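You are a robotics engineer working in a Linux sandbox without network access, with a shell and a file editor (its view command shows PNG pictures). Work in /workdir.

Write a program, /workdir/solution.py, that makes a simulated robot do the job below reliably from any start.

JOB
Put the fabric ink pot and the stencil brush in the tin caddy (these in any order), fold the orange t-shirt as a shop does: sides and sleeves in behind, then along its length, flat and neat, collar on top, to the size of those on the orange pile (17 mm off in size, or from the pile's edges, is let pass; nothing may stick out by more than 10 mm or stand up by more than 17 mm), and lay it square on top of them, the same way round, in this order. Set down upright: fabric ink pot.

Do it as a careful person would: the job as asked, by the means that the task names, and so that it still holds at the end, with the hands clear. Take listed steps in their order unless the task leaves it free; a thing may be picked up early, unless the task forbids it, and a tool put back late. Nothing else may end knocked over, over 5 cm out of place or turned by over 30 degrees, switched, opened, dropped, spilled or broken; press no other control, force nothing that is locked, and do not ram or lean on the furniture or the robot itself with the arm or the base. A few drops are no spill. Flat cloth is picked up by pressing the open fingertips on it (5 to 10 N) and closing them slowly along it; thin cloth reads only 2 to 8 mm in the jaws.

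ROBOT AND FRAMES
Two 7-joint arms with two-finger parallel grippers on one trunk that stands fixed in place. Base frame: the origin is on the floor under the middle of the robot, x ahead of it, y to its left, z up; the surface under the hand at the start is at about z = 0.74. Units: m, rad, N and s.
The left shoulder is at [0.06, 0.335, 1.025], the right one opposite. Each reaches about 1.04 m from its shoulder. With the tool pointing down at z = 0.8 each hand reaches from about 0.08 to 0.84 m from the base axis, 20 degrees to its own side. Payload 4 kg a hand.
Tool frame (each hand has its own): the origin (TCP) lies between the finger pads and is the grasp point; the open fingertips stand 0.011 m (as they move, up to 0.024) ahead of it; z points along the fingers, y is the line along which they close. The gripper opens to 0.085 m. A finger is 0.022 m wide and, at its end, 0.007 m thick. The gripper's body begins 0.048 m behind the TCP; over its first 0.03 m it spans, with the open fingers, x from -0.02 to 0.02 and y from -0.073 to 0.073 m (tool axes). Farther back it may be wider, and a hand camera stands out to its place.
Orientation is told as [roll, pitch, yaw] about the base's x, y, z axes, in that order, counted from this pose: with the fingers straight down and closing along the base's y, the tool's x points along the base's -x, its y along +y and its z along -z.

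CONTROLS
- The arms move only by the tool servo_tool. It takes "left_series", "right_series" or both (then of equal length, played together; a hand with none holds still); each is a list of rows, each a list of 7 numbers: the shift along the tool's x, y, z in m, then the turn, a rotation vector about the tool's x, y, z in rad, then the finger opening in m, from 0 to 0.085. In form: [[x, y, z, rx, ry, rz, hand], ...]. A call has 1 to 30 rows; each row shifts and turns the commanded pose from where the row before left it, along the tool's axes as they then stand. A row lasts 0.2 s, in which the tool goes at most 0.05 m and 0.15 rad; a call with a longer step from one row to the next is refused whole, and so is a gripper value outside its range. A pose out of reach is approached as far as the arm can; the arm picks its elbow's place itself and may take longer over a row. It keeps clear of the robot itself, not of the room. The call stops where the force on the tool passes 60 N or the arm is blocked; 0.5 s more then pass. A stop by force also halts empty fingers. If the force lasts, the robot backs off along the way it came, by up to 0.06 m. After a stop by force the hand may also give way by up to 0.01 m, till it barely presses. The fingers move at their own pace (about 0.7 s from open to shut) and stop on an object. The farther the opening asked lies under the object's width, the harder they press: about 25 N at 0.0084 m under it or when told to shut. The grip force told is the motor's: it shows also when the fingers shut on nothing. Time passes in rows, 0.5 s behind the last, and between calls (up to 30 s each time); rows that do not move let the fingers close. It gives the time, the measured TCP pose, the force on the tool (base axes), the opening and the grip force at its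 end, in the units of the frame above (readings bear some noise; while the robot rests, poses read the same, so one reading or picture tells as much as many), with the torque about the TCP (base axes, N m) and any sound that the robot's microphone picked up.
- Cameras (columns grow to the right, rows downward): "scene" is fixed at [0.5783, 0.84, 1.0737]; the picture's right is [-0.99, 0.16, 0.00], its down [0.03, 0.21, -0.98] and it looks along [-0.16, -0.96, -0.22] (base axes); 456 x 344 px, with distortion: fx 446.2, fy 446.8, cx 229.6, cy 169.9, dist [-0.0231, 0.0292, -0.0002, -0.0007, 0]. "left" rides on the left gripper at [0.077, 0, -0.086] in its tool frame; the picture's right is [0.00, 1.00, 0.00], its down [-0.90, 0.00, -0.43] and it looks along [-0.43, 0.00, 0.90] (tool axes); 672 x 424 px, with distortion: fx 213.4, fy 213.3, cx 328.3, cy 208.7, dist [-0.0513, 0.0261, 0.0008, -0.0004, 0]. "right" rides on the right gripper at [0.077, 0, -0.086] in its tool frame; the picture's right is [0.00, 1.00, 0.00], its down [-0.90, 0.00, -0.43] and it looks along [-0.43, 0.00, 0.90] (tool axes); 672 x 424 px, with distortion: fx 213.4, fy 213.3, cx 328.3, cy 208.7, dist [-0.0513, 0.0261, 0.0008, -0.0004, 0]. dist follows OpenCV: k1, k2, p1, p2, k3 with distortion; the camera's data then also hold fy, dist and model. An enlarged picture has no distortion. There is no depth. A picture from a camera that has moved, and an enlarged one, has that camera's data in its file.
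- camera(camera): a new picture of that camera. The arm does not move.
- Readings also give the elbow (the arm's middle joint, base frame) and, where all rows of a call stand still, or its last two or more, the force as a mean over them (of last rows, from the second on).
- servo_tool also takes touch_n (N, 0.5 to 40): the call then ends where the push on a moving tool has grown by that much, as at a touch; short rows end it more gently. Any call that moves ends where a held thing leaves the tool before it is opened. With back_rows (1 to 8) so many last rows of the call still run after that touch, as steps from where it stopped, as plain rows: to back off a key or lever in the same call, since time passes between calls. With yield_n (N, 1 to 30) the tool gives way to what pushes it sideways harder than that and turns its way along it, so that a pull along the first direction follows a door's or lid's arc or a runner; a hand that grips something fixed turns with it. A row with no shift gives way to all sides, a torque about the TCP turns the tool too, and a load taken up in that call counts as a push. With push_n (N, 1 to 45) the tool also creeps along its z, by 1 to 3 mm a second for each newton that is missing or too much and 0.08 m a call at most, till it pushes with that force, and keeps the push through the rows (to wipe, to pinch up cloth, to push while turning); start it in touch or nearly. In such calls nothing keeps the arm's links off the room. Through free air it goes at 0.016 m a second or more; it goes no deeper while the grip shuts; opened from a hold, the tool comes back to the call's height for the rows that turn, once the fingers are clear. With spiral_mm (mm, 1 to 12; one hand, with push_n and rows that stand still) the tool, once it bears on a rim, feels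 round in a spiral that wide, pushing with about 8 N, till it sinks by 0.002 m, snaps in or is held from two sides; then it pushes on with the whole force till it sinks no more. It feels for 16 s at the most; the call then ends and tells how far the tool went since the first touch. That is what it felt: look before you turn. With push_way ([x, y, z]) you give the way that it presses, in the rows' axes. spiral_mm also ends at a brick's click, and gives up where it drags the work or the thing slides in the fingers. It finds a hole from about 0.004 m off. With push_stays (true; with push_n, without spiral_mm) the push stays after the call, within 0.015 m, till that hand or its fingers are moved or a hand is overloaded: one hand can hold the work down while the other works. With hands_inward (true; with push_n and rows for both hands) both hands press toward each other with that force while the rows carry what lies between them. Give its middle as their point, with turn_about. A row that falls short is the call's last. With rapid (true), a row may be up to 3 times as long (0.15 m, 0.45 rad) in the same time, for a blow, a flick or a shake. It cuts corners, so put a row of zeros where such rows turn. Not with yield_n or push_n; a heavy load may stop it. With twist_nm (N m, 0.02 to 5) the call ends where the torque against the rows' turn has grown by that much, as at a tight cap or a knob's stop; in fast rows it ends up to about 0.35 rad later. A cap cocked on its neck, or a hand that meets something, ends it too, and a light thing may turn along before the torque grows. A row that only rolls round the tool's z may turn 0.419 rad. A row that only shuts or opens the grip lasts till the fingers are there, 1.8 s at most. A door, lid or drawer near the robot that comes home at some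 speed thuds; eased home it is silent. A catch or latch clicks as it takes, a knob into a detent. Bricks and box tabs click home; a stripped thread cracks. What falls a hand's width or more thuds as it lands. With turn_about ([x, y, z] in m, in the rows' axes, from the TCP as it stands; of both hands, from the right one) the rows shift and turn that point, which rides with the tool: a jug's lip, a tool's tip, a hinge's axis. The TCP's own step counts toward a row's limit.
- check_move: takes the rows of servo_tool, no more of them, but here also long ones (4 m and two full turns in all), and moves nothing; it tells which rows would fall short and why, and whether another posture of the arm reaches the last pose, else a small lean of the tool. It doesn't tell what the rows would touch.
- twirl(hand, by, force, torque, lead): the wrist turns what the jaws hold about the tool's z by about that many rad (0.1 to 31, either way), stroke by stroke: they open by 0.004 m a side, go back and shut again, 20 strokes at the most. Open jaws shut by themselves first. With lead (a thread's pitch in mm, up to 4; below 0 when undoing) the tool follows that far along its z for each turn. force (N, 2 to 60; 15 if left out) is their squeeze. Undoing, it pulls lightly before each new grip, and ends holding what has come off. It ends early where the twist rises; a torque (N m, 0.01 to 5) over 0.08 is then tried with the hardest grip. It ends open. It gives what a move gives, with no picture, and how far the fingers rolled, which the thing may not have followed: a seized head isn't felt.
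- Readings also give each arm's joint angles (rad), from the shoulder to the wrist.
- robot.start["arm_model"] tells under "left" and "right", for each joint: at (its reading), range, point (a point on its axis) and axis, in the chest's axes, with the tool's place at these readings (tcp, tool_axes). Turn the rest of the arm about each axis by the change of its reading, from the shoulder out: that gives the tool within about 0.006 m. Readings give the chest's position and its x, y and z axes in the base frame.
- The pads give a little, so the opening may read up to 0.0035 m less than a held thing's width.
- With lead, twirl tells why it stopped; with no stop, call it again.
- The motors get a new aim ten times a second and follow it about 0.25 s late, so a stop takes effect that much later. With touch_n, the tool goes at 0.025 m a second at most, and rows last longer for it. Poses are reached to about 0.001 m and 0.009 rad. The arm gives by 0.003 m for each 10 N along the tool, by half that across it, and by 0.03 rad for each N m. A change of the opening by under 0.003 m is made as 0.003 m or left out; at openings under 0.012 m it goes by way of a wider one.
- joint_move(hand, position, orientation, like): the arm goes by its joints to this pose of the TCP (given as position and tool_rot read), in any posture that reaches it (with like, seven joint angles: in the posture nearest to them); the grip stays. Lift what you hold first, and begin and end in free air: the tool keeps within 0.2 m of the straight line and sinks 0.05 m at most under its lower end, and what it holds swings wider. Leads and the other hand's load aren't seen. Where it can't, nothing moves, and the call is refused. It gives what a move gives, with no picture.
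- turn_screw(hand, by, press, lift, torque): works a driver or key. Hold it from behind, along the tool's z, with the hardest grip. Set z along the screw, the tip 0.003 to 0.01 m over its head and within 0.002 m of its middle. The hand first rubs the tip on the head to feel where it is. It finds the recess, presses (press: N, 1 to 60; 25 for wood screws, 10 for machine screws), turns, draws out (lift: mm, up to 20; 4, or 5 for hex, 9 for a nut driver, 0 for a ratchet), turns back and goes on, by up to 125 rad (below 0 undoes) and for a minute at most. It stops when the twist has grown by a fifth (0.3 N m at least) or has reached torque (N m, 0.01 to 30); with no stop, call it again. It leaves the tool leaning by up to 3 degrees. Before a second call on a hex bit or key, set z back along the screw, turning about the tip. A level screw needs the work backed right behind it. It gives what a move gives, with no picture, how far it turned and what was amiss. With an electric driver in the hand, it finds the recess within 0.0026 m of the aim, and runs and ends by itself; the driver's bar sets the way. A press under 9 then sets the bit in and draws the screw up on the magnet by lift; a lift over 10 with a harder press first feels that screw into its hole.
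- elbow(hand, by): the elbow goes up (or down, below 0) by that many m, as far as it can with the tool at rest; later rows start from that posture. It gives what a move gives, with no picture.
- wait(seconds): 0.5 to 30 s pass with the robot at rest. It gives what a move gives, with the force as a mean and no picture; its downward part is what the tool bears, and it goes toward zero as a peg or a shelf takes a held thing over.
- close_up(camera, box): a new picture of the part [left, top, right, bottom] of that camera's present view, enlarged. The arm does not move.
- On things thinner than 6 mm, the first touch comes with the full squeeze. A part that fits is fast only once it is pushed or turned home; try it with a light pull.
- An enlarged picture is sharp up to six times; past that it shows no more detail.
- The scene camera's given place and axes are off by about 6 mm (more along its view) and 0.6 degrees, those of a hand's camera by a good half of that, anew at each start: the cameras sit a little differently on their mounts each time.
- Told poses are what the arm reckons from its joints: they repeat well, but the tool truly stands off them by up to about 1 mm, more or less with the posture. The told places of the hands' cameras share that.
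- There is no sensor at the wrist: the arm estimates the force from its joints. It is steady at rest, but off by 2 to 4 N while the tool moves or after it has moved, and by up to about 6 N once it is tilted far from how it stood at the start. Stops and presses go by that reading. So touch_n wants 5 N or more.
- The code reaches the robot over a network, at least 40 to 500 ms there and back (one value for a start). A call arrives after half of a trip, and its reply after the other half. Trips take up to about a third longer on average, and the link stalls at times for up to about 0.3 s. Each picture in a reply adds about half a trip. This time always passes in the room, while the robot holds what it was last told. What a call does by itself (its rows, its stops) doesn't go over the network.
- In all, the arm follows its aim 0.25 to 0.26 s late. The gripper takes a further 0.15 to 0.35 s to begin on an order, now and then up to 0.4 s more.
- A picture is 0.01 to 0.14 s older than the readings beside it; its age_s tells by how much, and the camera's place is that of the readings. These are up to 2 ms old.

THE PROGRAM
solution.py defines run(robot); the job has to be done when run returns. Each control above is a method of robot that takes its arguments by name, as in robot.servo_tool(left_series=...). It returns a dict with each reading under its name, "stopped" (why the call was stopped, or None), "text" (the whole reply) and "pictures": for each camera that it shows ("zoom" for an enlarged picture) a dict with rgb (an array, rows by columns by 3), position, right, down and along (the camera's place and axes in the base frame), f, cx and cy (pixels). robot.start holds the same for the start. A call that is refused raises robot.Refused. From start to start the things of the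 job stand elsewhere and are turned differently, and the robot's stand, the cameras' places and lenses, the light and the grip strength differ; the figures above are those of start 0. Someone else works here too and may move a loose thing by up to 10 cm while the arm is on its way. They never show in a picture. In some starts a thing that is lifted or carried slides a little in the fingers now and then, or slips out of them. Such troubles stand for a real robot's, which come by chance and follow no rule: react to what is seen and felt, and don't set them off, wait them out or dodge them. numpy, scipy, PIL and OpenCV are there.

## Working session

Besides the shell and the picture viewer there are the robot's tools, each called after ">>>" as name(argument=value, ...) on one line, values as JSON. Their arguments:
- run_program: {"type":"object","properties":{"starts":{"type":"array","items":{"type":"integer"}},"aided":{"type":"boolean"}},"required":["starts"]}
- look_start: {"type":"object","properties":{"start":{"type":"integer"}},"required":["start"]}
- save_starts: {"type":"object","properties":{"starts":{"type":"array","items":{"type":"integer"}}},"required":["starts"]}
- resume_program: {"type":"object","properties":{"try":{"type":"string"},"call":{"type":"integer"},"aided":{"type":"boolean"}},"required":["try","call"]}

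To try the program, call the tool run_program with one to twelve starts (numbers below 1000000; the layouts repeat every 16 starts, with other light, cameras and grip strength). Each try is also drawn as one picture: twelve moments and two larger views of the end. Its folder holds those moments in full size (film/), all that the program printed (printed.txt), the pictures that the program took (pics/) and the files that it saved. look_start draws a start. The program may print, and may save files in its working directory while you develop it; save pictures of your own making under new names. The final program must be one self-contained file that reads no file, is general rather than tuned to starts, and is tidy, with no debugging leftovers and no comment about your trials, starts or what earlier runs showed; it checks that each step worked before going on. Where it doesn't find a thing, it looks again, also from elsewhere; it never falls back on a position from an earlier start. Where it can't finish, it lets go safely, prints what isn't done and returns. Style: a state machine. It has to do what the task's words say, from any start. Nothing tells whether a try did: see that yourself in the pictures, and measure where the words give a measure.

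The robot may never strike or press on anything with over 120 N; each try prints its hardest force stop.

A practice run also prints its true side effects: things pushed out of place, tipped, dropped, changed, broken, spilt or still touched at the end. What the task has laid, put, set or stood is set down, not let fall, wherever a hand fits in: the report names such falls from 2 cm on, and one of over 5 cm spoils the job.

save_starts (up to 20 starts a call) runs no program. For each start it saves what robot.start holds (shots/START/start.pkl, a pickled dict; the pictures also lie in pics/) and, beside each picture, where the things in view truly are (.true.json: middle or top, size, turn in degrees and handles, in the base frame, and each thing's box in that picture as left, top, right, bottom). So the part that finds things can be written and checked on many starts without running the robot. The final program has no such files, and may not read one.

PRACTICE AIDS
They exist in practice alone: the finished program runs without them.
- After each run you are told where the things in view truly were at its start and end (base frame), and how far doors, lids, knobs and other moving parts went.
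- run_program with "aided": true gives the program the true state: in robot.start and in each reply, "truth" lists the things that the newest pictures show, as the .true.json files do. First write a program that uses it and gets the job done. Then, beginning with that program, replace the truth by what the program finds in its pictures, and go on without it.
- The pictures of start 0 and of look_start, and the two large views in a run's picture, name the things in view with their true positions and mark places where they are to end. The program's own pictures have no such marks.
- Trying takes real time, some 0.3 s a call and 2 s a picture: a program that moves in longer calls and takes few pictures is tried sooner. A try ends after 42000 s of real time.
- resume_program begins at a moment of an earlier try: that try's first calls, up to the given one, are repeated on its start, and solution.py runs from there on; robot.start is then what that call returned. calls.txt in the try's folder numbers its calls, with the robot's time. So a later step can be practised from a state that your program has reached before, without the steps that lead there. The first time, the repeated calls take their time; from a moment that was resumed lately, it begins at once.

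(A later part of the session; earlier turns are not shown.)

>>> run_program(starts=[512,513,514,515,516,517,518,519,520,521,522,523])

```text
start 512: the program ran to its end; ended at 245 s after 95 calls; force stops 0; side effects: none; picture: runs/040_start512/film.png
truly, at the start (base frame, m): fabric ink pot middle [0.51, -0.214, 0.766], turned -98.0 degrees; tin caddy top [0.735, -0.365, 0.743], turned -90.0 degrees; stencil brush middle [0.545, 0.254, 0.787], turned -113.0 degrees; orange t-shirt middle [0.646, -0.005, 0.742], its own corners (two of the hem, then the upper outer ends) [[0.415, 0.161, 0.742], [0.415, -0.172, 0.742], [0.761, -0.258, 0.743], [0.761, 0.247, 0.743]], the middle of its top edge [0.849, -0.005, 0.742], 100% lying open; folded orange t-shirt middle [0.536, -0.36, 0.771], turned -89.0 degrees; folded orange t-shirt middle [0.535, -0.368, 0.75], turned -91.0 degrees; tin caddy middle [0.735, -0.365, 0.755], turned -90.0 degrees
truly, at the end (base frame, m): fabric ink pot middle [0.755, -0.399, 0.77], turned 171.0 degrees; tin caddy top [0.735, -0.365, 0.743], turned -90.0 degrees; stencil brush middle [0.76, -0.328, 0.791], turned -164.0 degrees; orange t-shirt middle [0.519, -0.362, 0.797], its own corners (two of the hem, then the upper outer ends) [[0.596, -0.308, 0.786], [0.601, -0.413, 0.786], [0.591, -0.33, 0.805], [0.58, -0.386, 0.791]], the middle of its top edge [0.639, -0.359, 0.783], 29% lying open; folded orange t-shirt middle [0.536, -0.36, 0.771], turned -89.0 degrees; folded orange t-shirt middle [0.535, -0.368, 0.75], turned -91.0 degrees; tin caddy middle [0.735, -0.365, 0.755], turned -90.0 degrees
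The job is done.

start 513: the program ran to its end; ended at 276 s after 98 calls; force stops 0; side effects: none; picture: runs/040_start513/film.png
truly, at the start (base frame, m): fabric ink pot middle [0.573, -0.209, 0.766], turned -89.0 degrees; tin caddy top [0.735, -0.365, 0.743], turned -90.0 degrees; stencil brush middle [0.595, 0.273, 0.787], turned -57.0 degrees; orange t-shirt middle [0.646, -0.005, 0.742], its own corners (two of the hem, then the upper outer ends) [[0.415, 0.161, 0.742], [0.415, -0.172, 0.742], [0.761, -0.258, 0.743], [0.761, 0.247, 0.743]], the middle of its top edge [0.849, -0.005, 0.742], 100% lying open; folded orange t-shirt middle [0.536, -0.36, 0.771], turned -89.0 degrees; folded orange t-shirt middle [0.535, -0.368, 0.75], turned -91.0 degrees; tin caddy middle [0.735, -0.365, 0.755], turned -90.0 degrees; checked napkin middle [0.607, 0.469, 0.76], its own corners [[0.706, 0.527, 0.741], [0.653, 0.406, 0.741], [0.652, 0.416, 0.756], [0.493, 0.545, 0.741]], 28% lying open
truly, at the end (base frame, m): fabric ink pot middle [0.758, -0.4, 0.77], turned -179.0 degrees; tin caddy top [0.735, -0.365, 0.743], turned -90.0 degrees; stencil brush middle [0.758, -0.33, 0.791], turned -106.0 degrees; orange t-shirt middle [0.521, -0.36, 0.795], its own corners (two of the hem, then the upper outer ends) [[0.602, -0.305, 0.786], [0.593, -0.425, 0.787], [0.588, -0.314, 0.804], [0.575, -0.386, 0.788]], the middle of its top edge [0.646, -0.359, 0.783], 31% lying open; folded orange t-shirt middle [0.536, -0.36, 0.771], turned -89.0 degrees; folded orange t-shirt middle [0.535, -0.368, 0.75], turned -91.0 degrees; tin caddy middle [0.735, -0.365, 0.755], turned -90.0 degrees
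The job is done.

start 514: the program ran to its end; ended at 289 s after 95 calls; force stops 0; side effects: none; picture: runs/040_start514/film.png
truly, at the start (base frame, m): fabric ink pot middle [0.564, -0.206, 0.766], turned -87.0 degrees; tin caddy top [0.735, -0.365, 0.743], turned -90.0 degrees; stencil brush middle [0.5, 0.181, 0.787], turned -96.0 degrees; orange t-shirt middle [0.646, -0.005, 0.742], its own corners (two of the hem, then the upper outer ends) [[0.415, 0.161, 0.742], [0.415, -0.172, 0.742], [0.761, -0.258, 0.743], [0.761, 0.247, 0.743]], the middle of its top edge [0.849, -0.005, 0.742], 100% lying open; folded orange t-shirt middle [0.536, -0.36, 0.771], turned -89.0 degrees; folded orange t-shirt middle [0.535, -0.368, 0.75], turned -91.0 degrees; tin caddy middle [0.735, -0.365, 0.755], turned -90.0 degrees
truly, at the end (base frame, m): fabric ink pot middle [0.755, -0.397, 0.77], turned -177.0 degrees; tin caddy top [0.735, -0.365, 0.743], turned -90.0 degrees; stencil brush middle [0.757, -0.328, 0.791], turned -145.0 degrees; orange t-shirt middle [0.523, -0.359, 0.795], its own corners (two of the hem, then the upper outer ends) [[0.596, -0.305, 0.786], [0.605, -0.411, 0.786], [0.589, -0.321, 0.8], [0.583, -0.396, 0.793]], the middle of its top edge [0.643, -0.356, 0.783], 30% lying open; folded orange t-shirt middle [0.536, -0.36, 0.771], turned -89.0 degrees; folded orange t-shirt middle [0.535, -0.368, 0.75], turned -91.0 degrees; tin caddy middle [0.735, -0.365, 0.755], turned -90.0 degrees
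The job is done.

start 515: the program ran to its end; ended at 288 s after 117 calls; force stops 0; side effects: none; picture: runs/040_start515/film.png
truly, at the start (base frame, m): fabric ink pot middle [0.559, -0.208, 0.766], turned -77.0 degrees; tin caddy top [0.735, -0.365, 0.743], turned -90.0 degrees; stencil brush middle [0.562, 0.296, 0.752], turned 133.0 degrees; orange t-shirt middle [0.646, -0.005, 0.742], its own corners (two of the hem, then the upper outer ends) [[0.415, 0.161, 0.742], [0.415, -0.172, 0.742], [0.761, -0.258, 0.743], [0.761, 0.247, 0.743]], the middle of its top edge [0.849, -0.005, 0.742], 100% lying open; folded orange t-shirt middle [0.536, -0.36, 0.771], turned -89.0 degrees; folded orange t-shirt middle [0.535, -0.368, 0.75], turned -91.0 degrees; tin caddy middle [0.735, -0.365, 0.755], turned -90.0 degrees
truly, at the end (base frame, m): fabric ink pot middle [0.757, -0.401, 0.77], turned -169.0 degrees; tin caddy top [0.735, -0.365, 0.743], turned -90.0 degrees; stencil brush middle [0.736, -0.331, 0.756], turned 129.0 degrees; orange t-shirt middle [0.52, -0.361, 0.796], its own corners (two of the hem, then the upper outer ends) [[0.616, -0.286, 0.786], [0.597, -0.419, 0.785], [0.576, -0.314, 0.806], [0.574, -0.404, 0.803]], the middle of its top edge [0.636, -0.371, 0.783], 29% lying open; folded orange t-shirt middle [0.536, -0.36, 0.771], turned -89.0 degrees; folded orange t-shirt middle [0.535, -0.368, 0.75], turned -91.0 degrees; tin caddy middle [0.735, -0.365, 0.755], turned -90.0 degrees; checked napkin middle [0.607, 0.469, 0.76], its own corners [[0.706, 0.527, 0.741], [0.653, 0.406, 0.741], [0.652, 0.416, 0.756], [0.493, 0.545, 0.741]], 28% lying open
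inspect: the t-shirt stands out over the pile
Not done: lay it square on the pile.

start 516: the program ran to its end; ended at 244 s after 96 calls; force stops 0; side effects: none; picture: runs/040_start516/film.png
truly, at the start (base frame, m): fabric ink pot middle [0.506, -0.214, 0.766], turned -80.0 degrees; tin caddy top [0.735, -0.365, 0.743], turned -90.0 degrees; stencil brush middle [0.465, 0.197, 0.787], turned -119.0 degrees; orange t-shirt middle [0.646, -0.005, 0.742], its own corners (two of the hem, then the upper outer ends) [[0.415, 0.162, 0.742], [0.415, -0.171, 0.742], [0.761, -0.257, 0.743], [0.761, 0.247, 0.743]], the middle of its top edge [0.849, -0.005, 0.742], 100% lying open; folded orange t-shirt middle [0.536, -0.36, 0.771], turned -89.0 degrees; folded orange t-shirt middle [0.535, -0.368, 0.75], turned -91.0 degrees; tin caddy middle [0.735, -0.365, 0.755], turned -90.0 degrees
truly, at the end (base frame, m): fabric ink pot middle [0.755, -0.397, 0.77], turned -170.0 degrees; tin caddy top [0.735, -0.365, 0.743], turned -90.0 degrees; stencil brush middle [0.76, -0.327, 0.791], turned -173.0 degrees; orange t-shirt middle [0.519, -0.362, 0.795], its own corners (two of the hem, then the upper outer ends) [[0.593, -0.297, 0.786], [0.581, -0.405, 0.798], [0.58, -0.324, 0.806], [0.563, -0.383, 0.799]], the middle of its top edge [0.638, -0.373, 0.783], 31% lying open; folded orange t-shirt middle [0.536, -0.36, 0.771], turned -89.0 degrees; folded orange t-shirt middle [0.535, -0.368, 0.75], turned -91.0 degrees; tin caddy middle [0.735, -0.365, 0.755], turned -90.0 degrees
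inspect: the t-shirt stands out over the pile
Not done: lay it square on the pile.

start 517: the program ran to its end; ended at 249 s after 96 calls; force stops 0; side effects: none; picture: runs/040_start517/film.png
truly, at the start (base frame, m): fabric ink pot middle [0.499, -0.257, 0.766], turned -91.0 degrees; tin caddy top [0.735, -0.415, 0.743], turned -90.0 degrees; stencil brush middle [0.542, 0.18, 0.787], turned -120.0 degrees; orange t-shirt middle [0.646, -0.055, 0.742], its own corners (two of the hem, then the upper outer ends) [[0.415, 0.111, 0.742], [0.415, -0.222, 0.742], [0.761, -0.308, 0.743], [0.761, 0.197, 0.743]], the middle of its top edge [0.849, -0.055, 0.742], 100% lying open; folded orange t-shirt middle [0.536, -0.41, 0.771], turned -89.0 degrees; folded orange t-shirt middle [0.535, -0.418, 0.75], turned -91.0 degrees; tin caddy middle [0.735, -0.415, 0.755], turned -90.0 degrees
truly, at the end (base frame, m): fabric ink pot middle [0.756, -0.446, 0.77], turned 176.0 degrees; tin caddy top [0.735, -0.415, 0.743], turned -90.0 degrees; stencil brush middle [0.76, -0.376, 0.791], turned -167.0 degrees; orange t-shirt middle [0.524, -0.41, 0.793], its own corners (two of the hem, then the upper outer ends) [[0.607, -0.362, 0.783], [0.606, -0.47, 0.786], [0.587, -0.365, 0.802], [0.595, -0.436, 0.787]], the middle of its top edge [0.646, -0.414, 0.783], 31% lying open; folded orange t-shirt middle [0.536, -0.41, 0.771], turned -89.0 degrees; folded orange t-shirt middle [0.535, -0.418, 0.75], turned -91.0 degrees; tin caddy middle [0.735, -0.415, 0.755], turned -90.0 degrees
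inspect: the t-shirt stands out over the pile
Not done: lay it square on the pile.

start 518: the program ran to its end; ended at 277 s after 98 calls; force stops 0; side effects: none; picture: runs/040_start518/film.png
truly, at the start (base frame, m): fabric ink pot middle [0.48, -0.205, 0.766], turned -82.0 degrees; tin caddy top [0.735, -0.365, 0.743], turned -90.0 degrees; stencil brush middle [0.587, 0.258, 0.787], turned -116.0 degrees; orange t-shirt middle [0.646, -0.005, 0.742], its own corners (two of the hem, then the upper outer ends) [[0.415, 0.162, 0.742], [0.415, -0.171, 0.742], [0.761, -0.257, 0.743], [0.761, 0.247, 0.743]], the middle of its top edge [0.849, -0.005, 0.742], 100% lying open; folded orange t-shirt middle [0.536, -0.36, 0.771], turned -89.0 degrees; folded orange t-shirt middle [0.535, -0.368, 0.75], turned -91.0 degrees; tin caddy middle [0.735, -0.365, 0.755], turned -90.0 degrees
truly, at the end (base frame, m): fabric ink pot middle [0.757, -0.397, 0.77], turned -171.0 degrees; tin caddy top [0.735, -0.365, 0.743], turned -90.0 degrees; stencil brush middle [0.756, -0.327, 0.791], turned -170.0 degrees; orange t-shirt middle [0.526, -0.358, 0.796], its own corners (two of the hem, then the upper outer ends) [[0.619, -0.3, 0.788], [0.601, -0.395, 0.786], [0.592, -0.321, 0.806], [0.574, -0.38, 0.799]], the middle of its top edge [0.644, -0.353, 0.783], 29% lying open; folded orange t-shirt middle [0.536, -0.36, 0.771], turned -89.0 degrees; folded orange t-shirt middle [0.535, -0.368, 0.75], turned -91.0 degrees; tin caddy middle [0.735, -0.365, 0.755], turned -90.0 degrees
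The job is done.

start 519: the program ran to its end; ended at 297 s after 96 calls; force stops 0; side effects: none; picture: runs/040_start519/film.png
truly, at the start (base frame, m): fabric ink pot middle [0.48, -0.207, 0.766], turned -101.0 degrees; tin caddy top [0.735, -0.365, 0.743], turned -90.0 degrees; stencil brush middle [0.573, 0.186, 0.787], turned -126.0 degrees; orange t-shirt middle [0.646, -0.005, 0.742], its own corners (two of the hem, then the upper outer ends) [[0.415, 0.162, 0.742], [0.415, -0.171, 0.742], [0.761, -0.257, 0.743], [0.761, 0.247, 0.743]], the middle of its top edge [0.849, -0.005, 0.742], 100% lying open; folded orange t-shirt middle [0.536, -0.36, 0.771], turned -89.0 degrees; folded orange t-shirt middle [0.535, -0.368, 0.75], turned -91.0 degrees; tin caddy middle [0.735, -0.365, 0.755], turned -90.0 degrees; checked napkin middle [0.607, 0.469, 0.76], its own corners [[0.706, 0.527, 0.741], [0.652, 0.406, 0.741], [0.652, 0.416, 0.756], [0.493, 0.545, 0.741]], 28% lying open
truly, at the end (base frame, m): fabric ink pot middle [0.754, -0.399, 0.77], turned 168.0 degrees; tin caddy top [0.735, -0.365, 0.743], turned -90.0 degrees; stencil brush middle [0.758, -0.328, 0.791], turned -171.0 degrees; orange t-shirt middle [0.524, -0.357, 0.795], its own corners (two of the hem, then the upper outer ends) [[0.611, -0.292, 0.792], [0.61, -0.419, 0.786], [0.584, -0.315, 0.797], [0.589, -0.374, 0.787]], the middle of its top edge [0.642, -0.361, 0.783], 30% lying open; folded orange t-shirt middle [0.536, -0.36, 0.771], turned -89.0 degrees; folded orange t-shirt middle [0.535, -0.368, 0.75], turned -91.0 degrees; tin caddy middle [0.735, -0.365, 0.755], turned -90.0 degrees
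inspect: the t-shirt stands out over the pile
Not done: lay it square on the pile.

start 520: the program ran to its end; ended at 348 s after 118 calls; force stops 0; side effects: none; picture: runs/040_start520/film.png
truly, at the start (base frame, m): fabric ink pot middle [0.526, -0.217, 0.766], turned -81.0 degrees; tin caddy top [0.735, -0.365, 0.743], turned -90.0 degrees; stencil brush middle [0.608, 0.306, 0.752], turned 137.0 degrees; orange t-shirt middle [0.646, -0.005, 0.742], its own corners (two of the hem, then the upper outer ends) [[0.415, 0.162, 0.742], [0.415, -0.171, 0.742], [0.761, -0.257, 0.743], [0.761, 0.247, 0.743]], the middle of its top edge [0.849, -0.005, 0.742], 100% lying open; folded orange t-shirt middle [0.53, -0.359, 0.771], turned -90.0 degrees; folded orange t-shirt middle [0.529, -0.368, 0.75], turned -93.0 degrees; tin caddy middle [0.735, -0.365, 0.755], turned -90.0 degrees
truly, at the end (base frame, m): fabric ink pot middle [0.757, -0.399, 0.77], turned -170.0 degrees; tin caddy top [0.735, -0.365, 0.743], turned -90.0 degrees; stencil brush middle [0.736, -0.332, 0.756], turned 131.0 degrees; orange t-shirt middle [0.516, -0.36, 0.795], its own corners (two of the hem, then the upper outer ends) [[0.591, -0.31, 0.784], [0.601, -0.417, 0.787], [0.583, -0.324, 0.801], [0.573, -0.399, 0.789]], the middle of its top edge [0.636, -0.364, 0.783], 30% lying open; folded orange t-shirt middle [0.53, -0.359, 0.771], turned -90.0 degrees; folded orange t-shirt middle [0.529, -0.368, 0.75], turned -93.0 degrees; tin caddy middle [0.735, -0.365, 0.755], turned -90.0 degrees; checked napkin middle [0.607, 0.469, 0.76], its own corners [[0.706, 0.527, 0.741], [0.652, 0.406, 0.741], [0.652, 0.416, 0.756], [0.493, 0.545, 0.741]],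 28% lying open
The job is done.

start 521: the program ran to its end; ended at 297 s after 113 calls; force stops 0; side effects: none; picture: runs/040_start521/film.png
truly, at the start (base frame, m): fabric ink pot middle [0.559, -0.206, 0.766], turned -86.0 degrees; tin caddy top [0.735, -0.365, 0.743], turned -90.0 degrees; stencil brush middle [0.61, 0.287, 0.752], turned -83.0 degrees; orange t-shirt middle [0.646, -0.005, 0.742], its own corners (two of the hem, then the upper outer ends) [[0.415, 0.162, 0.742], [0.415, -0.171, 0.742], [0.761, -0.257, 0.743], [0.761, 0.247, 0.743]], the middle of its top edge [0.849, -0.005, 0.742], 100% lying open; folded orange t-shirt middle [0.536, -0.36, 0.771], turned -89.0 degrees; folded orange t-shirt middle [0.535, -0.368, 0.75], turned -91.0 degrees; checked napkin middle [0.607, 0.469, 0.76], its own corners [[0.706, 0.527, 0.741], [0.652, 0.406, 0.741], [0.652, 0.416, 0.756], [0.493, 0.545, 0.741]], 28% lying open; tin caddy middle [0.735, -0.365, 0.755], turned -90.0 degrees
truly, at the end (base frame, m): fabric ink pot middle [0.758, -0.403, 0.77], turned 177.0 degrees; tin caddy top [0.735, -0.365, 0.743], turned -90.0 degrees; stencil brush middle [0.739, -0.332, 0.756], turned 130.0 degrees; orange t-shirt middle [0.522, -0.36, 0.795], its own corners (two of the hem, then the upper outer ends) [[0.593, -0.305, 0.786], [0.595, -0.423, 0.788], [0.588, -0.332, 0.8], [0.575, -0.4, 0.79]], the middle of its top edge [0.641, -0.354, 0.783], 30% lying open; folded orange t-shirt middle [0.536, -0.36, 0.771], turned -89.0 degrees; folded orange t-shirt middle [0.535, -0.368, 0.75], turned -91.0 degrees; tin caddy middle [0.735, -0.365, 0.755], turned -90.0 degrees
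inspect: the t-shirt stands out over the pile
Not done: lay it square on the pile.

start 522: the program ran to its end; ended at 268 s after 96 calls; force stops 0; side effects: none; picture: runs/040_start522/film.png
truly, at the start (base frame, m): fabric ink pot middle [0.493, -0.269, 0.766], turned -91.0 degrees; tin caddy top [0.735, -0.415, 0.743], turned -90.0 degrees; stencil brush middle [0.478, 0.168, 0.787], turned -58.0 degrees; orange t-shirt middle [0.646, -0.055, 0.742], its own corners (two of the hem, then the upper outer ends) [[0.415, 0.112, 0.742], [0.415, -0.221, 0.742], [0.761, -0.307, 0.743], [0.761, 0.197, 0.743]], the middle of its top edge [0.849, -0.055, 0.742], 100% lying open; folded orange t-shirt middle [0.536, -0.41, 0.771], turned -89.0 degrees; folded orange t-shirt middle [0.535, -0.418, 0.75], turned -91.0 degrees
truly, at the end (base frame, m): fabric ink pot middle [0.754, -0.446, 0.77], turned 174.0 degrees; tin caddy top [0.735, -0.415, 0.743], turned -90.0 degrees; stencil brush middle [0.759, -0.378, 0.791], turned -108.0 degrees; orange t-shirt middle [0.519, -0.41, 0.796], its own corners (two of the hem, then the upper outer ends) [[0.61, -0.313, 0.788], [0.606, -0.467, 0.784], [0.572, -0.373, 0.81], [0.559, -0.439, 0.805]], the middle of its top edge [0.631, -0.414, 0.783], 30% lying open; folded orange t-shirt middle [0.536, -0.41, 0.771], turned -89.0 degrees; folded orange t-shirt middle [0.535, -0.418, 0.75], turned -91.0 degrees; tin caddy middle [0.735, -0.415, 0.755], turned -90.0 degrees
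inspect: the t-shirt stands out over the pile
Not done: lay it square on the pile.

start 523: the program ran to its end; ended at 278 s after 101 calls; force stops 0; side effects: none; picture: runs/040_start523/film.png
truly, at the start (base frame, m): fabric ink pot middle [0.54, -0.206, 0.766], turned -71.0 degrees; tin caddy top [0.735, -0.365, 0.743], turned -90.0 degrees; stencil brush middle [0.565, 0.238, 0.787], turned -105.0 degrees; orange t-shirt middle [0.646, -0.005, 0.742], its own corners (two of the hem, then the upper outer ends) [[0.415, 0.162, 0.742], [0.415, -0.171, 0.742], [0.761, -0.257, 0.743], [0.761, 0.247, 0.743]], the middle of its top edge [0.849, -0.005, 0.742], 100% lying open; folded orange t-shirt middle [0.536, -0.36, 0.771], turned -89.0 degrees; folded orange t-shirt middle [0.535, -0.368, 0.75], turned -91.0 degrees; tin caddy middle [0.735, -0.365, 0.755], turned -90.0 degrees
truly, at the end (base frame, m): fabric ink pot middle [0.753, -0.398, 0.77], turned -163.0 degrees; tin caddy top [0.735, -0.365, 0.743], turned -90.0 degrees; stencil brush middle [0.76, -0.328, 0.791], turned -153.0 degrees; orange t-shirt middle [0.524, -0.359, 0.796], its own corners (two of the hem, then the upper outer ends) [[0.611, -0.317, 0.786], [0.601, -0.403, 0.785], [0.583, -0.312, 0.805], [0.586, -0.359, 0.786]], the middle of its top edge [0.642, -0.36, 0.783], 29% lying open; folded orange t-shirt middle [0.536, -0.36, 0.771], turned -89.0 degrees; folded orange t-shirt middle [0.535, -0.368, 0.75], turned -91.0 degrees; tin caddy middle [0.735, -0.365, 0.755], turned -90.0 degrees
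The job is done.
```

```bash
cd /workdir && python3 dev/judge.py 040; cat dev/judge.py
```

```text
040_start512       outline L  +1 R  +8 far  +1 near  +2 size 197x232 | The job is done.
040_start513       outline L  +1 R +13 far  +8 near  +4 size 203x241 | The job is done.
040_start514       outline L  +5 R  +2 far  +4 near  -1 size 196x232 | box L +10 R  +4 far  +8 near  +6 size 203x243 | The job is done.
040_start515       outline L +12 R +12 far  -2 near  +1 size 213x228 | inspect: the t-shirt stands out over the pile / Not done: lay it square on the pile.
040_start516       outline L  +9 R +18 far  +1 near  +4 size 216x234 | box L  +6 R +18 far  +9 near  +7 size 214x246 | inspect: the t-shirt stands out over the pile / Not done: lay it square on the pile.
040_start517       outline L +11 R  +6 far  +6 near  -3 size 206x233 | inspect: the t-shirt stands out over the pile / Not done: lay it square on the pile.
040_start518       outline L  +6 R  +1 far  +8 near  -3 size 196x233 | box L +11 R  +4 far +11 near  +2 size 204x242 | The job is done.
040_start519       outline L +16 R  +6 far  +2 near  +0 size 211x231 | inspect: the t-shirt stands out over the pile / Not done: lay it square on the pile.
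040_start520       outline L  +1 R  +9 far  +3 near  +2 size 199x234 | The job is done.
040_start521       outline L  +7 R +10 far  +6 near  -3 size 206x232 | inspect: the t-shirt stands out over the pile / Not done: lay it square on the pile.
040_start522       outline L +14 R +10 far  -6 near  +1 size 213x224 | inspect: the t-shirt stands out over the pile / Not done: lay it square on the pile.
040_start523       outline L  +1 R  +6 far  +5 near  -1 size 197x233 | The job is done.
# judge.py RUN [starts] -> table + tmp/m.png ; works on unaided runs (mounts refitted from the survey pictures)
import sys,glob,os,pickle,cv2,numpy as np; sys.path.insert(0,'/workdir/dev')
from util import loadpic,save
from ev import pile
G={'__name__':'x'}; exec(''.join(open(f'/workdir/src/{p}.py').read() for p in('p1_base','p2_view','p3_find')),G); globals().update({k:v for k,v in G.items() if k[:2]!='__'})
def V(f,m=None): h='left' if 'left' in f.split('/')[-1] else 'right'; return View(h,loadpic(f),0.085,np.zeros(6) if m is None else m[h],colour_cast(loadpic(first(f,h))))
def first(f,h): return [g for g in hands(f.split('/pics')[0]) if h in g.split('/')[-1]][0]
def hands(d): return [f for f in sorted(glob.glob(d+'/pics/*.png')) if ('left' in f or 'right' in f) and '/000_' not in f]
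def mounts(d):
    if not os.path.exists(d+'/mounts.pkl'):
        vs=[V(f) for f in hands(d)[:4]]; P=[convex(o) for o,_ in vs[1].cloth_outlines(CLOTH_Z) if area(o)>0.015]
        pickle.dump(fit_mounts(vs,P[0])[0],open(d+'/mounts.pkl','wb'))
    return pickle.load(open(d+'/mounts.pkl','rb'))
def top(d,res=0.0006,z=0.797):
    s=int(d.split('start')[1]); P=Frame(*pile(s)); v=V(hands(d)[-1],mounts(d)); rgb=loadpic(hands(d)[-1])['rgb']
    us=np.arange(0.138,-0.138,-res); vs=np.arange(0.125,-0.125,-res); px=v.project(P.grid(us,vs,z)).astype(np.float32)
    im=cv2.remap(rgb,px[...,0],px[...,1],cv2.INTER_CUBIC); g=np.median(im[150:200,100:300,0]); im=np.clip(im*(175/g),0,255).astype(np.uint8)
    q=lambda u,w:(int(round((0.125-w)/res)),int(round((0.138-u)/res)))
    cv2.rectangle(im,q(.1145,.0945),q(-.1145,-.0945),(0,255,0),1)
    for e in(0.017,-0.017):
        for u in np.arange(-.1,.11,.02):
            for sg in(1,-1): cv2.circle(im,q(u,sg*(.0945+e)),1,(0,0,255),-1); cv2.circle(im,q(sg*(.1145+e),u*.8),1,(0,0,255),-1)
    cv2.putText(im,d.split('/')[-1],(2,14),0,0.55,(0,0,255),2)
    o=v.cloth_at(P.point(),z); return im,(None if o is None else P.local(convex(o))*1e3),v,P
def true_box(d,v,P):
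    # the shirt's magenta box in the film's right view
    f=cv2.imread(d+'/film.png')[600:,640:].astype(int); m=(f[...,0]>170)&(f[...,2]>170)&(f[...,1]<110)
    sc=400/424; x0=(640-672*sc)/2; c=v.project(P.point(z=0.797))*sc+[x0,0]; r=int(c[1]+25); cols=np.where(m[r-8:r+8].mean(0)>0.6)[0]
    L,R=cols[cols<c[0]],cols[cols>c[0]]
    if not len(L) or not len(R): return None
    L,R=L.max(),R.min(); rows=np.where(m[:,L+2:R-1].mean(1)>0.7)[0]; T,B=rows[rows<c[1]],rows[rows>c[1]]
    if not len(T) or not len(B): return None
    T,B=T.max(),B.min(); g=lambda x,y,z=0.792:P.local(v.ground([[(x+.5-x0)/sc-.5,(y+.5)/sc-.5]],z))[0]*1e3
    return g(L,c[1]-45)[1],g(R,c[1]-45)[1],g(c[0],T,0.785)[0],g(c[0],B,0.803)[0]
if __name__=='__main__':
    D=sorted(glob.glob(f'runs/{sys.argv[1]}_start*'),key=lambda s:int(s.split('start')[1]))
    if sys.argv[2:]: D=[d for d in D if d.split('start')[1] in sys.argv[2:]]
    T=[]
    for d in D:
        try: im,o,v,P=top(d)
        except Exception as e: print(d,'ERR',e); continue
        T.append(im); s='%-18s'%d[5:]
        if o is not None: s+=' outline L %+3.0f R %+3.0f far %+3.0f near %+3.0f size %3.0fx%3.0f'%(o[:,1].max()-94.5,-o[:,1].min()-94.5,o[:,0].max()-114.5,-o[:,0].min()-114.5,np.ptp(o[:,1]),np.ptp(o[:,0]))
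        b=true_box(d,v,P)
        if b: s+=' | box L %+3.0f R %+3.0f far %+3.0f near %+3.0f size %3.0fx%3.0f'%(b[0]-94.5,-b[1]-94.5,b[2]-114.5,-b[3]-114.5,b[0]-b[1],b[2]-b[3])
        print(s,'|',' / '.join(open(d+'/printed.txt').read().strip().split('\n'))[:150])
    T+=[np.zeros_like(T[0])]*(-len(T)%4)
    save('tmp/m.png',np.vstack([np.hstack(T[i:i+4]) for i in range(0,len(T),4)]))
```

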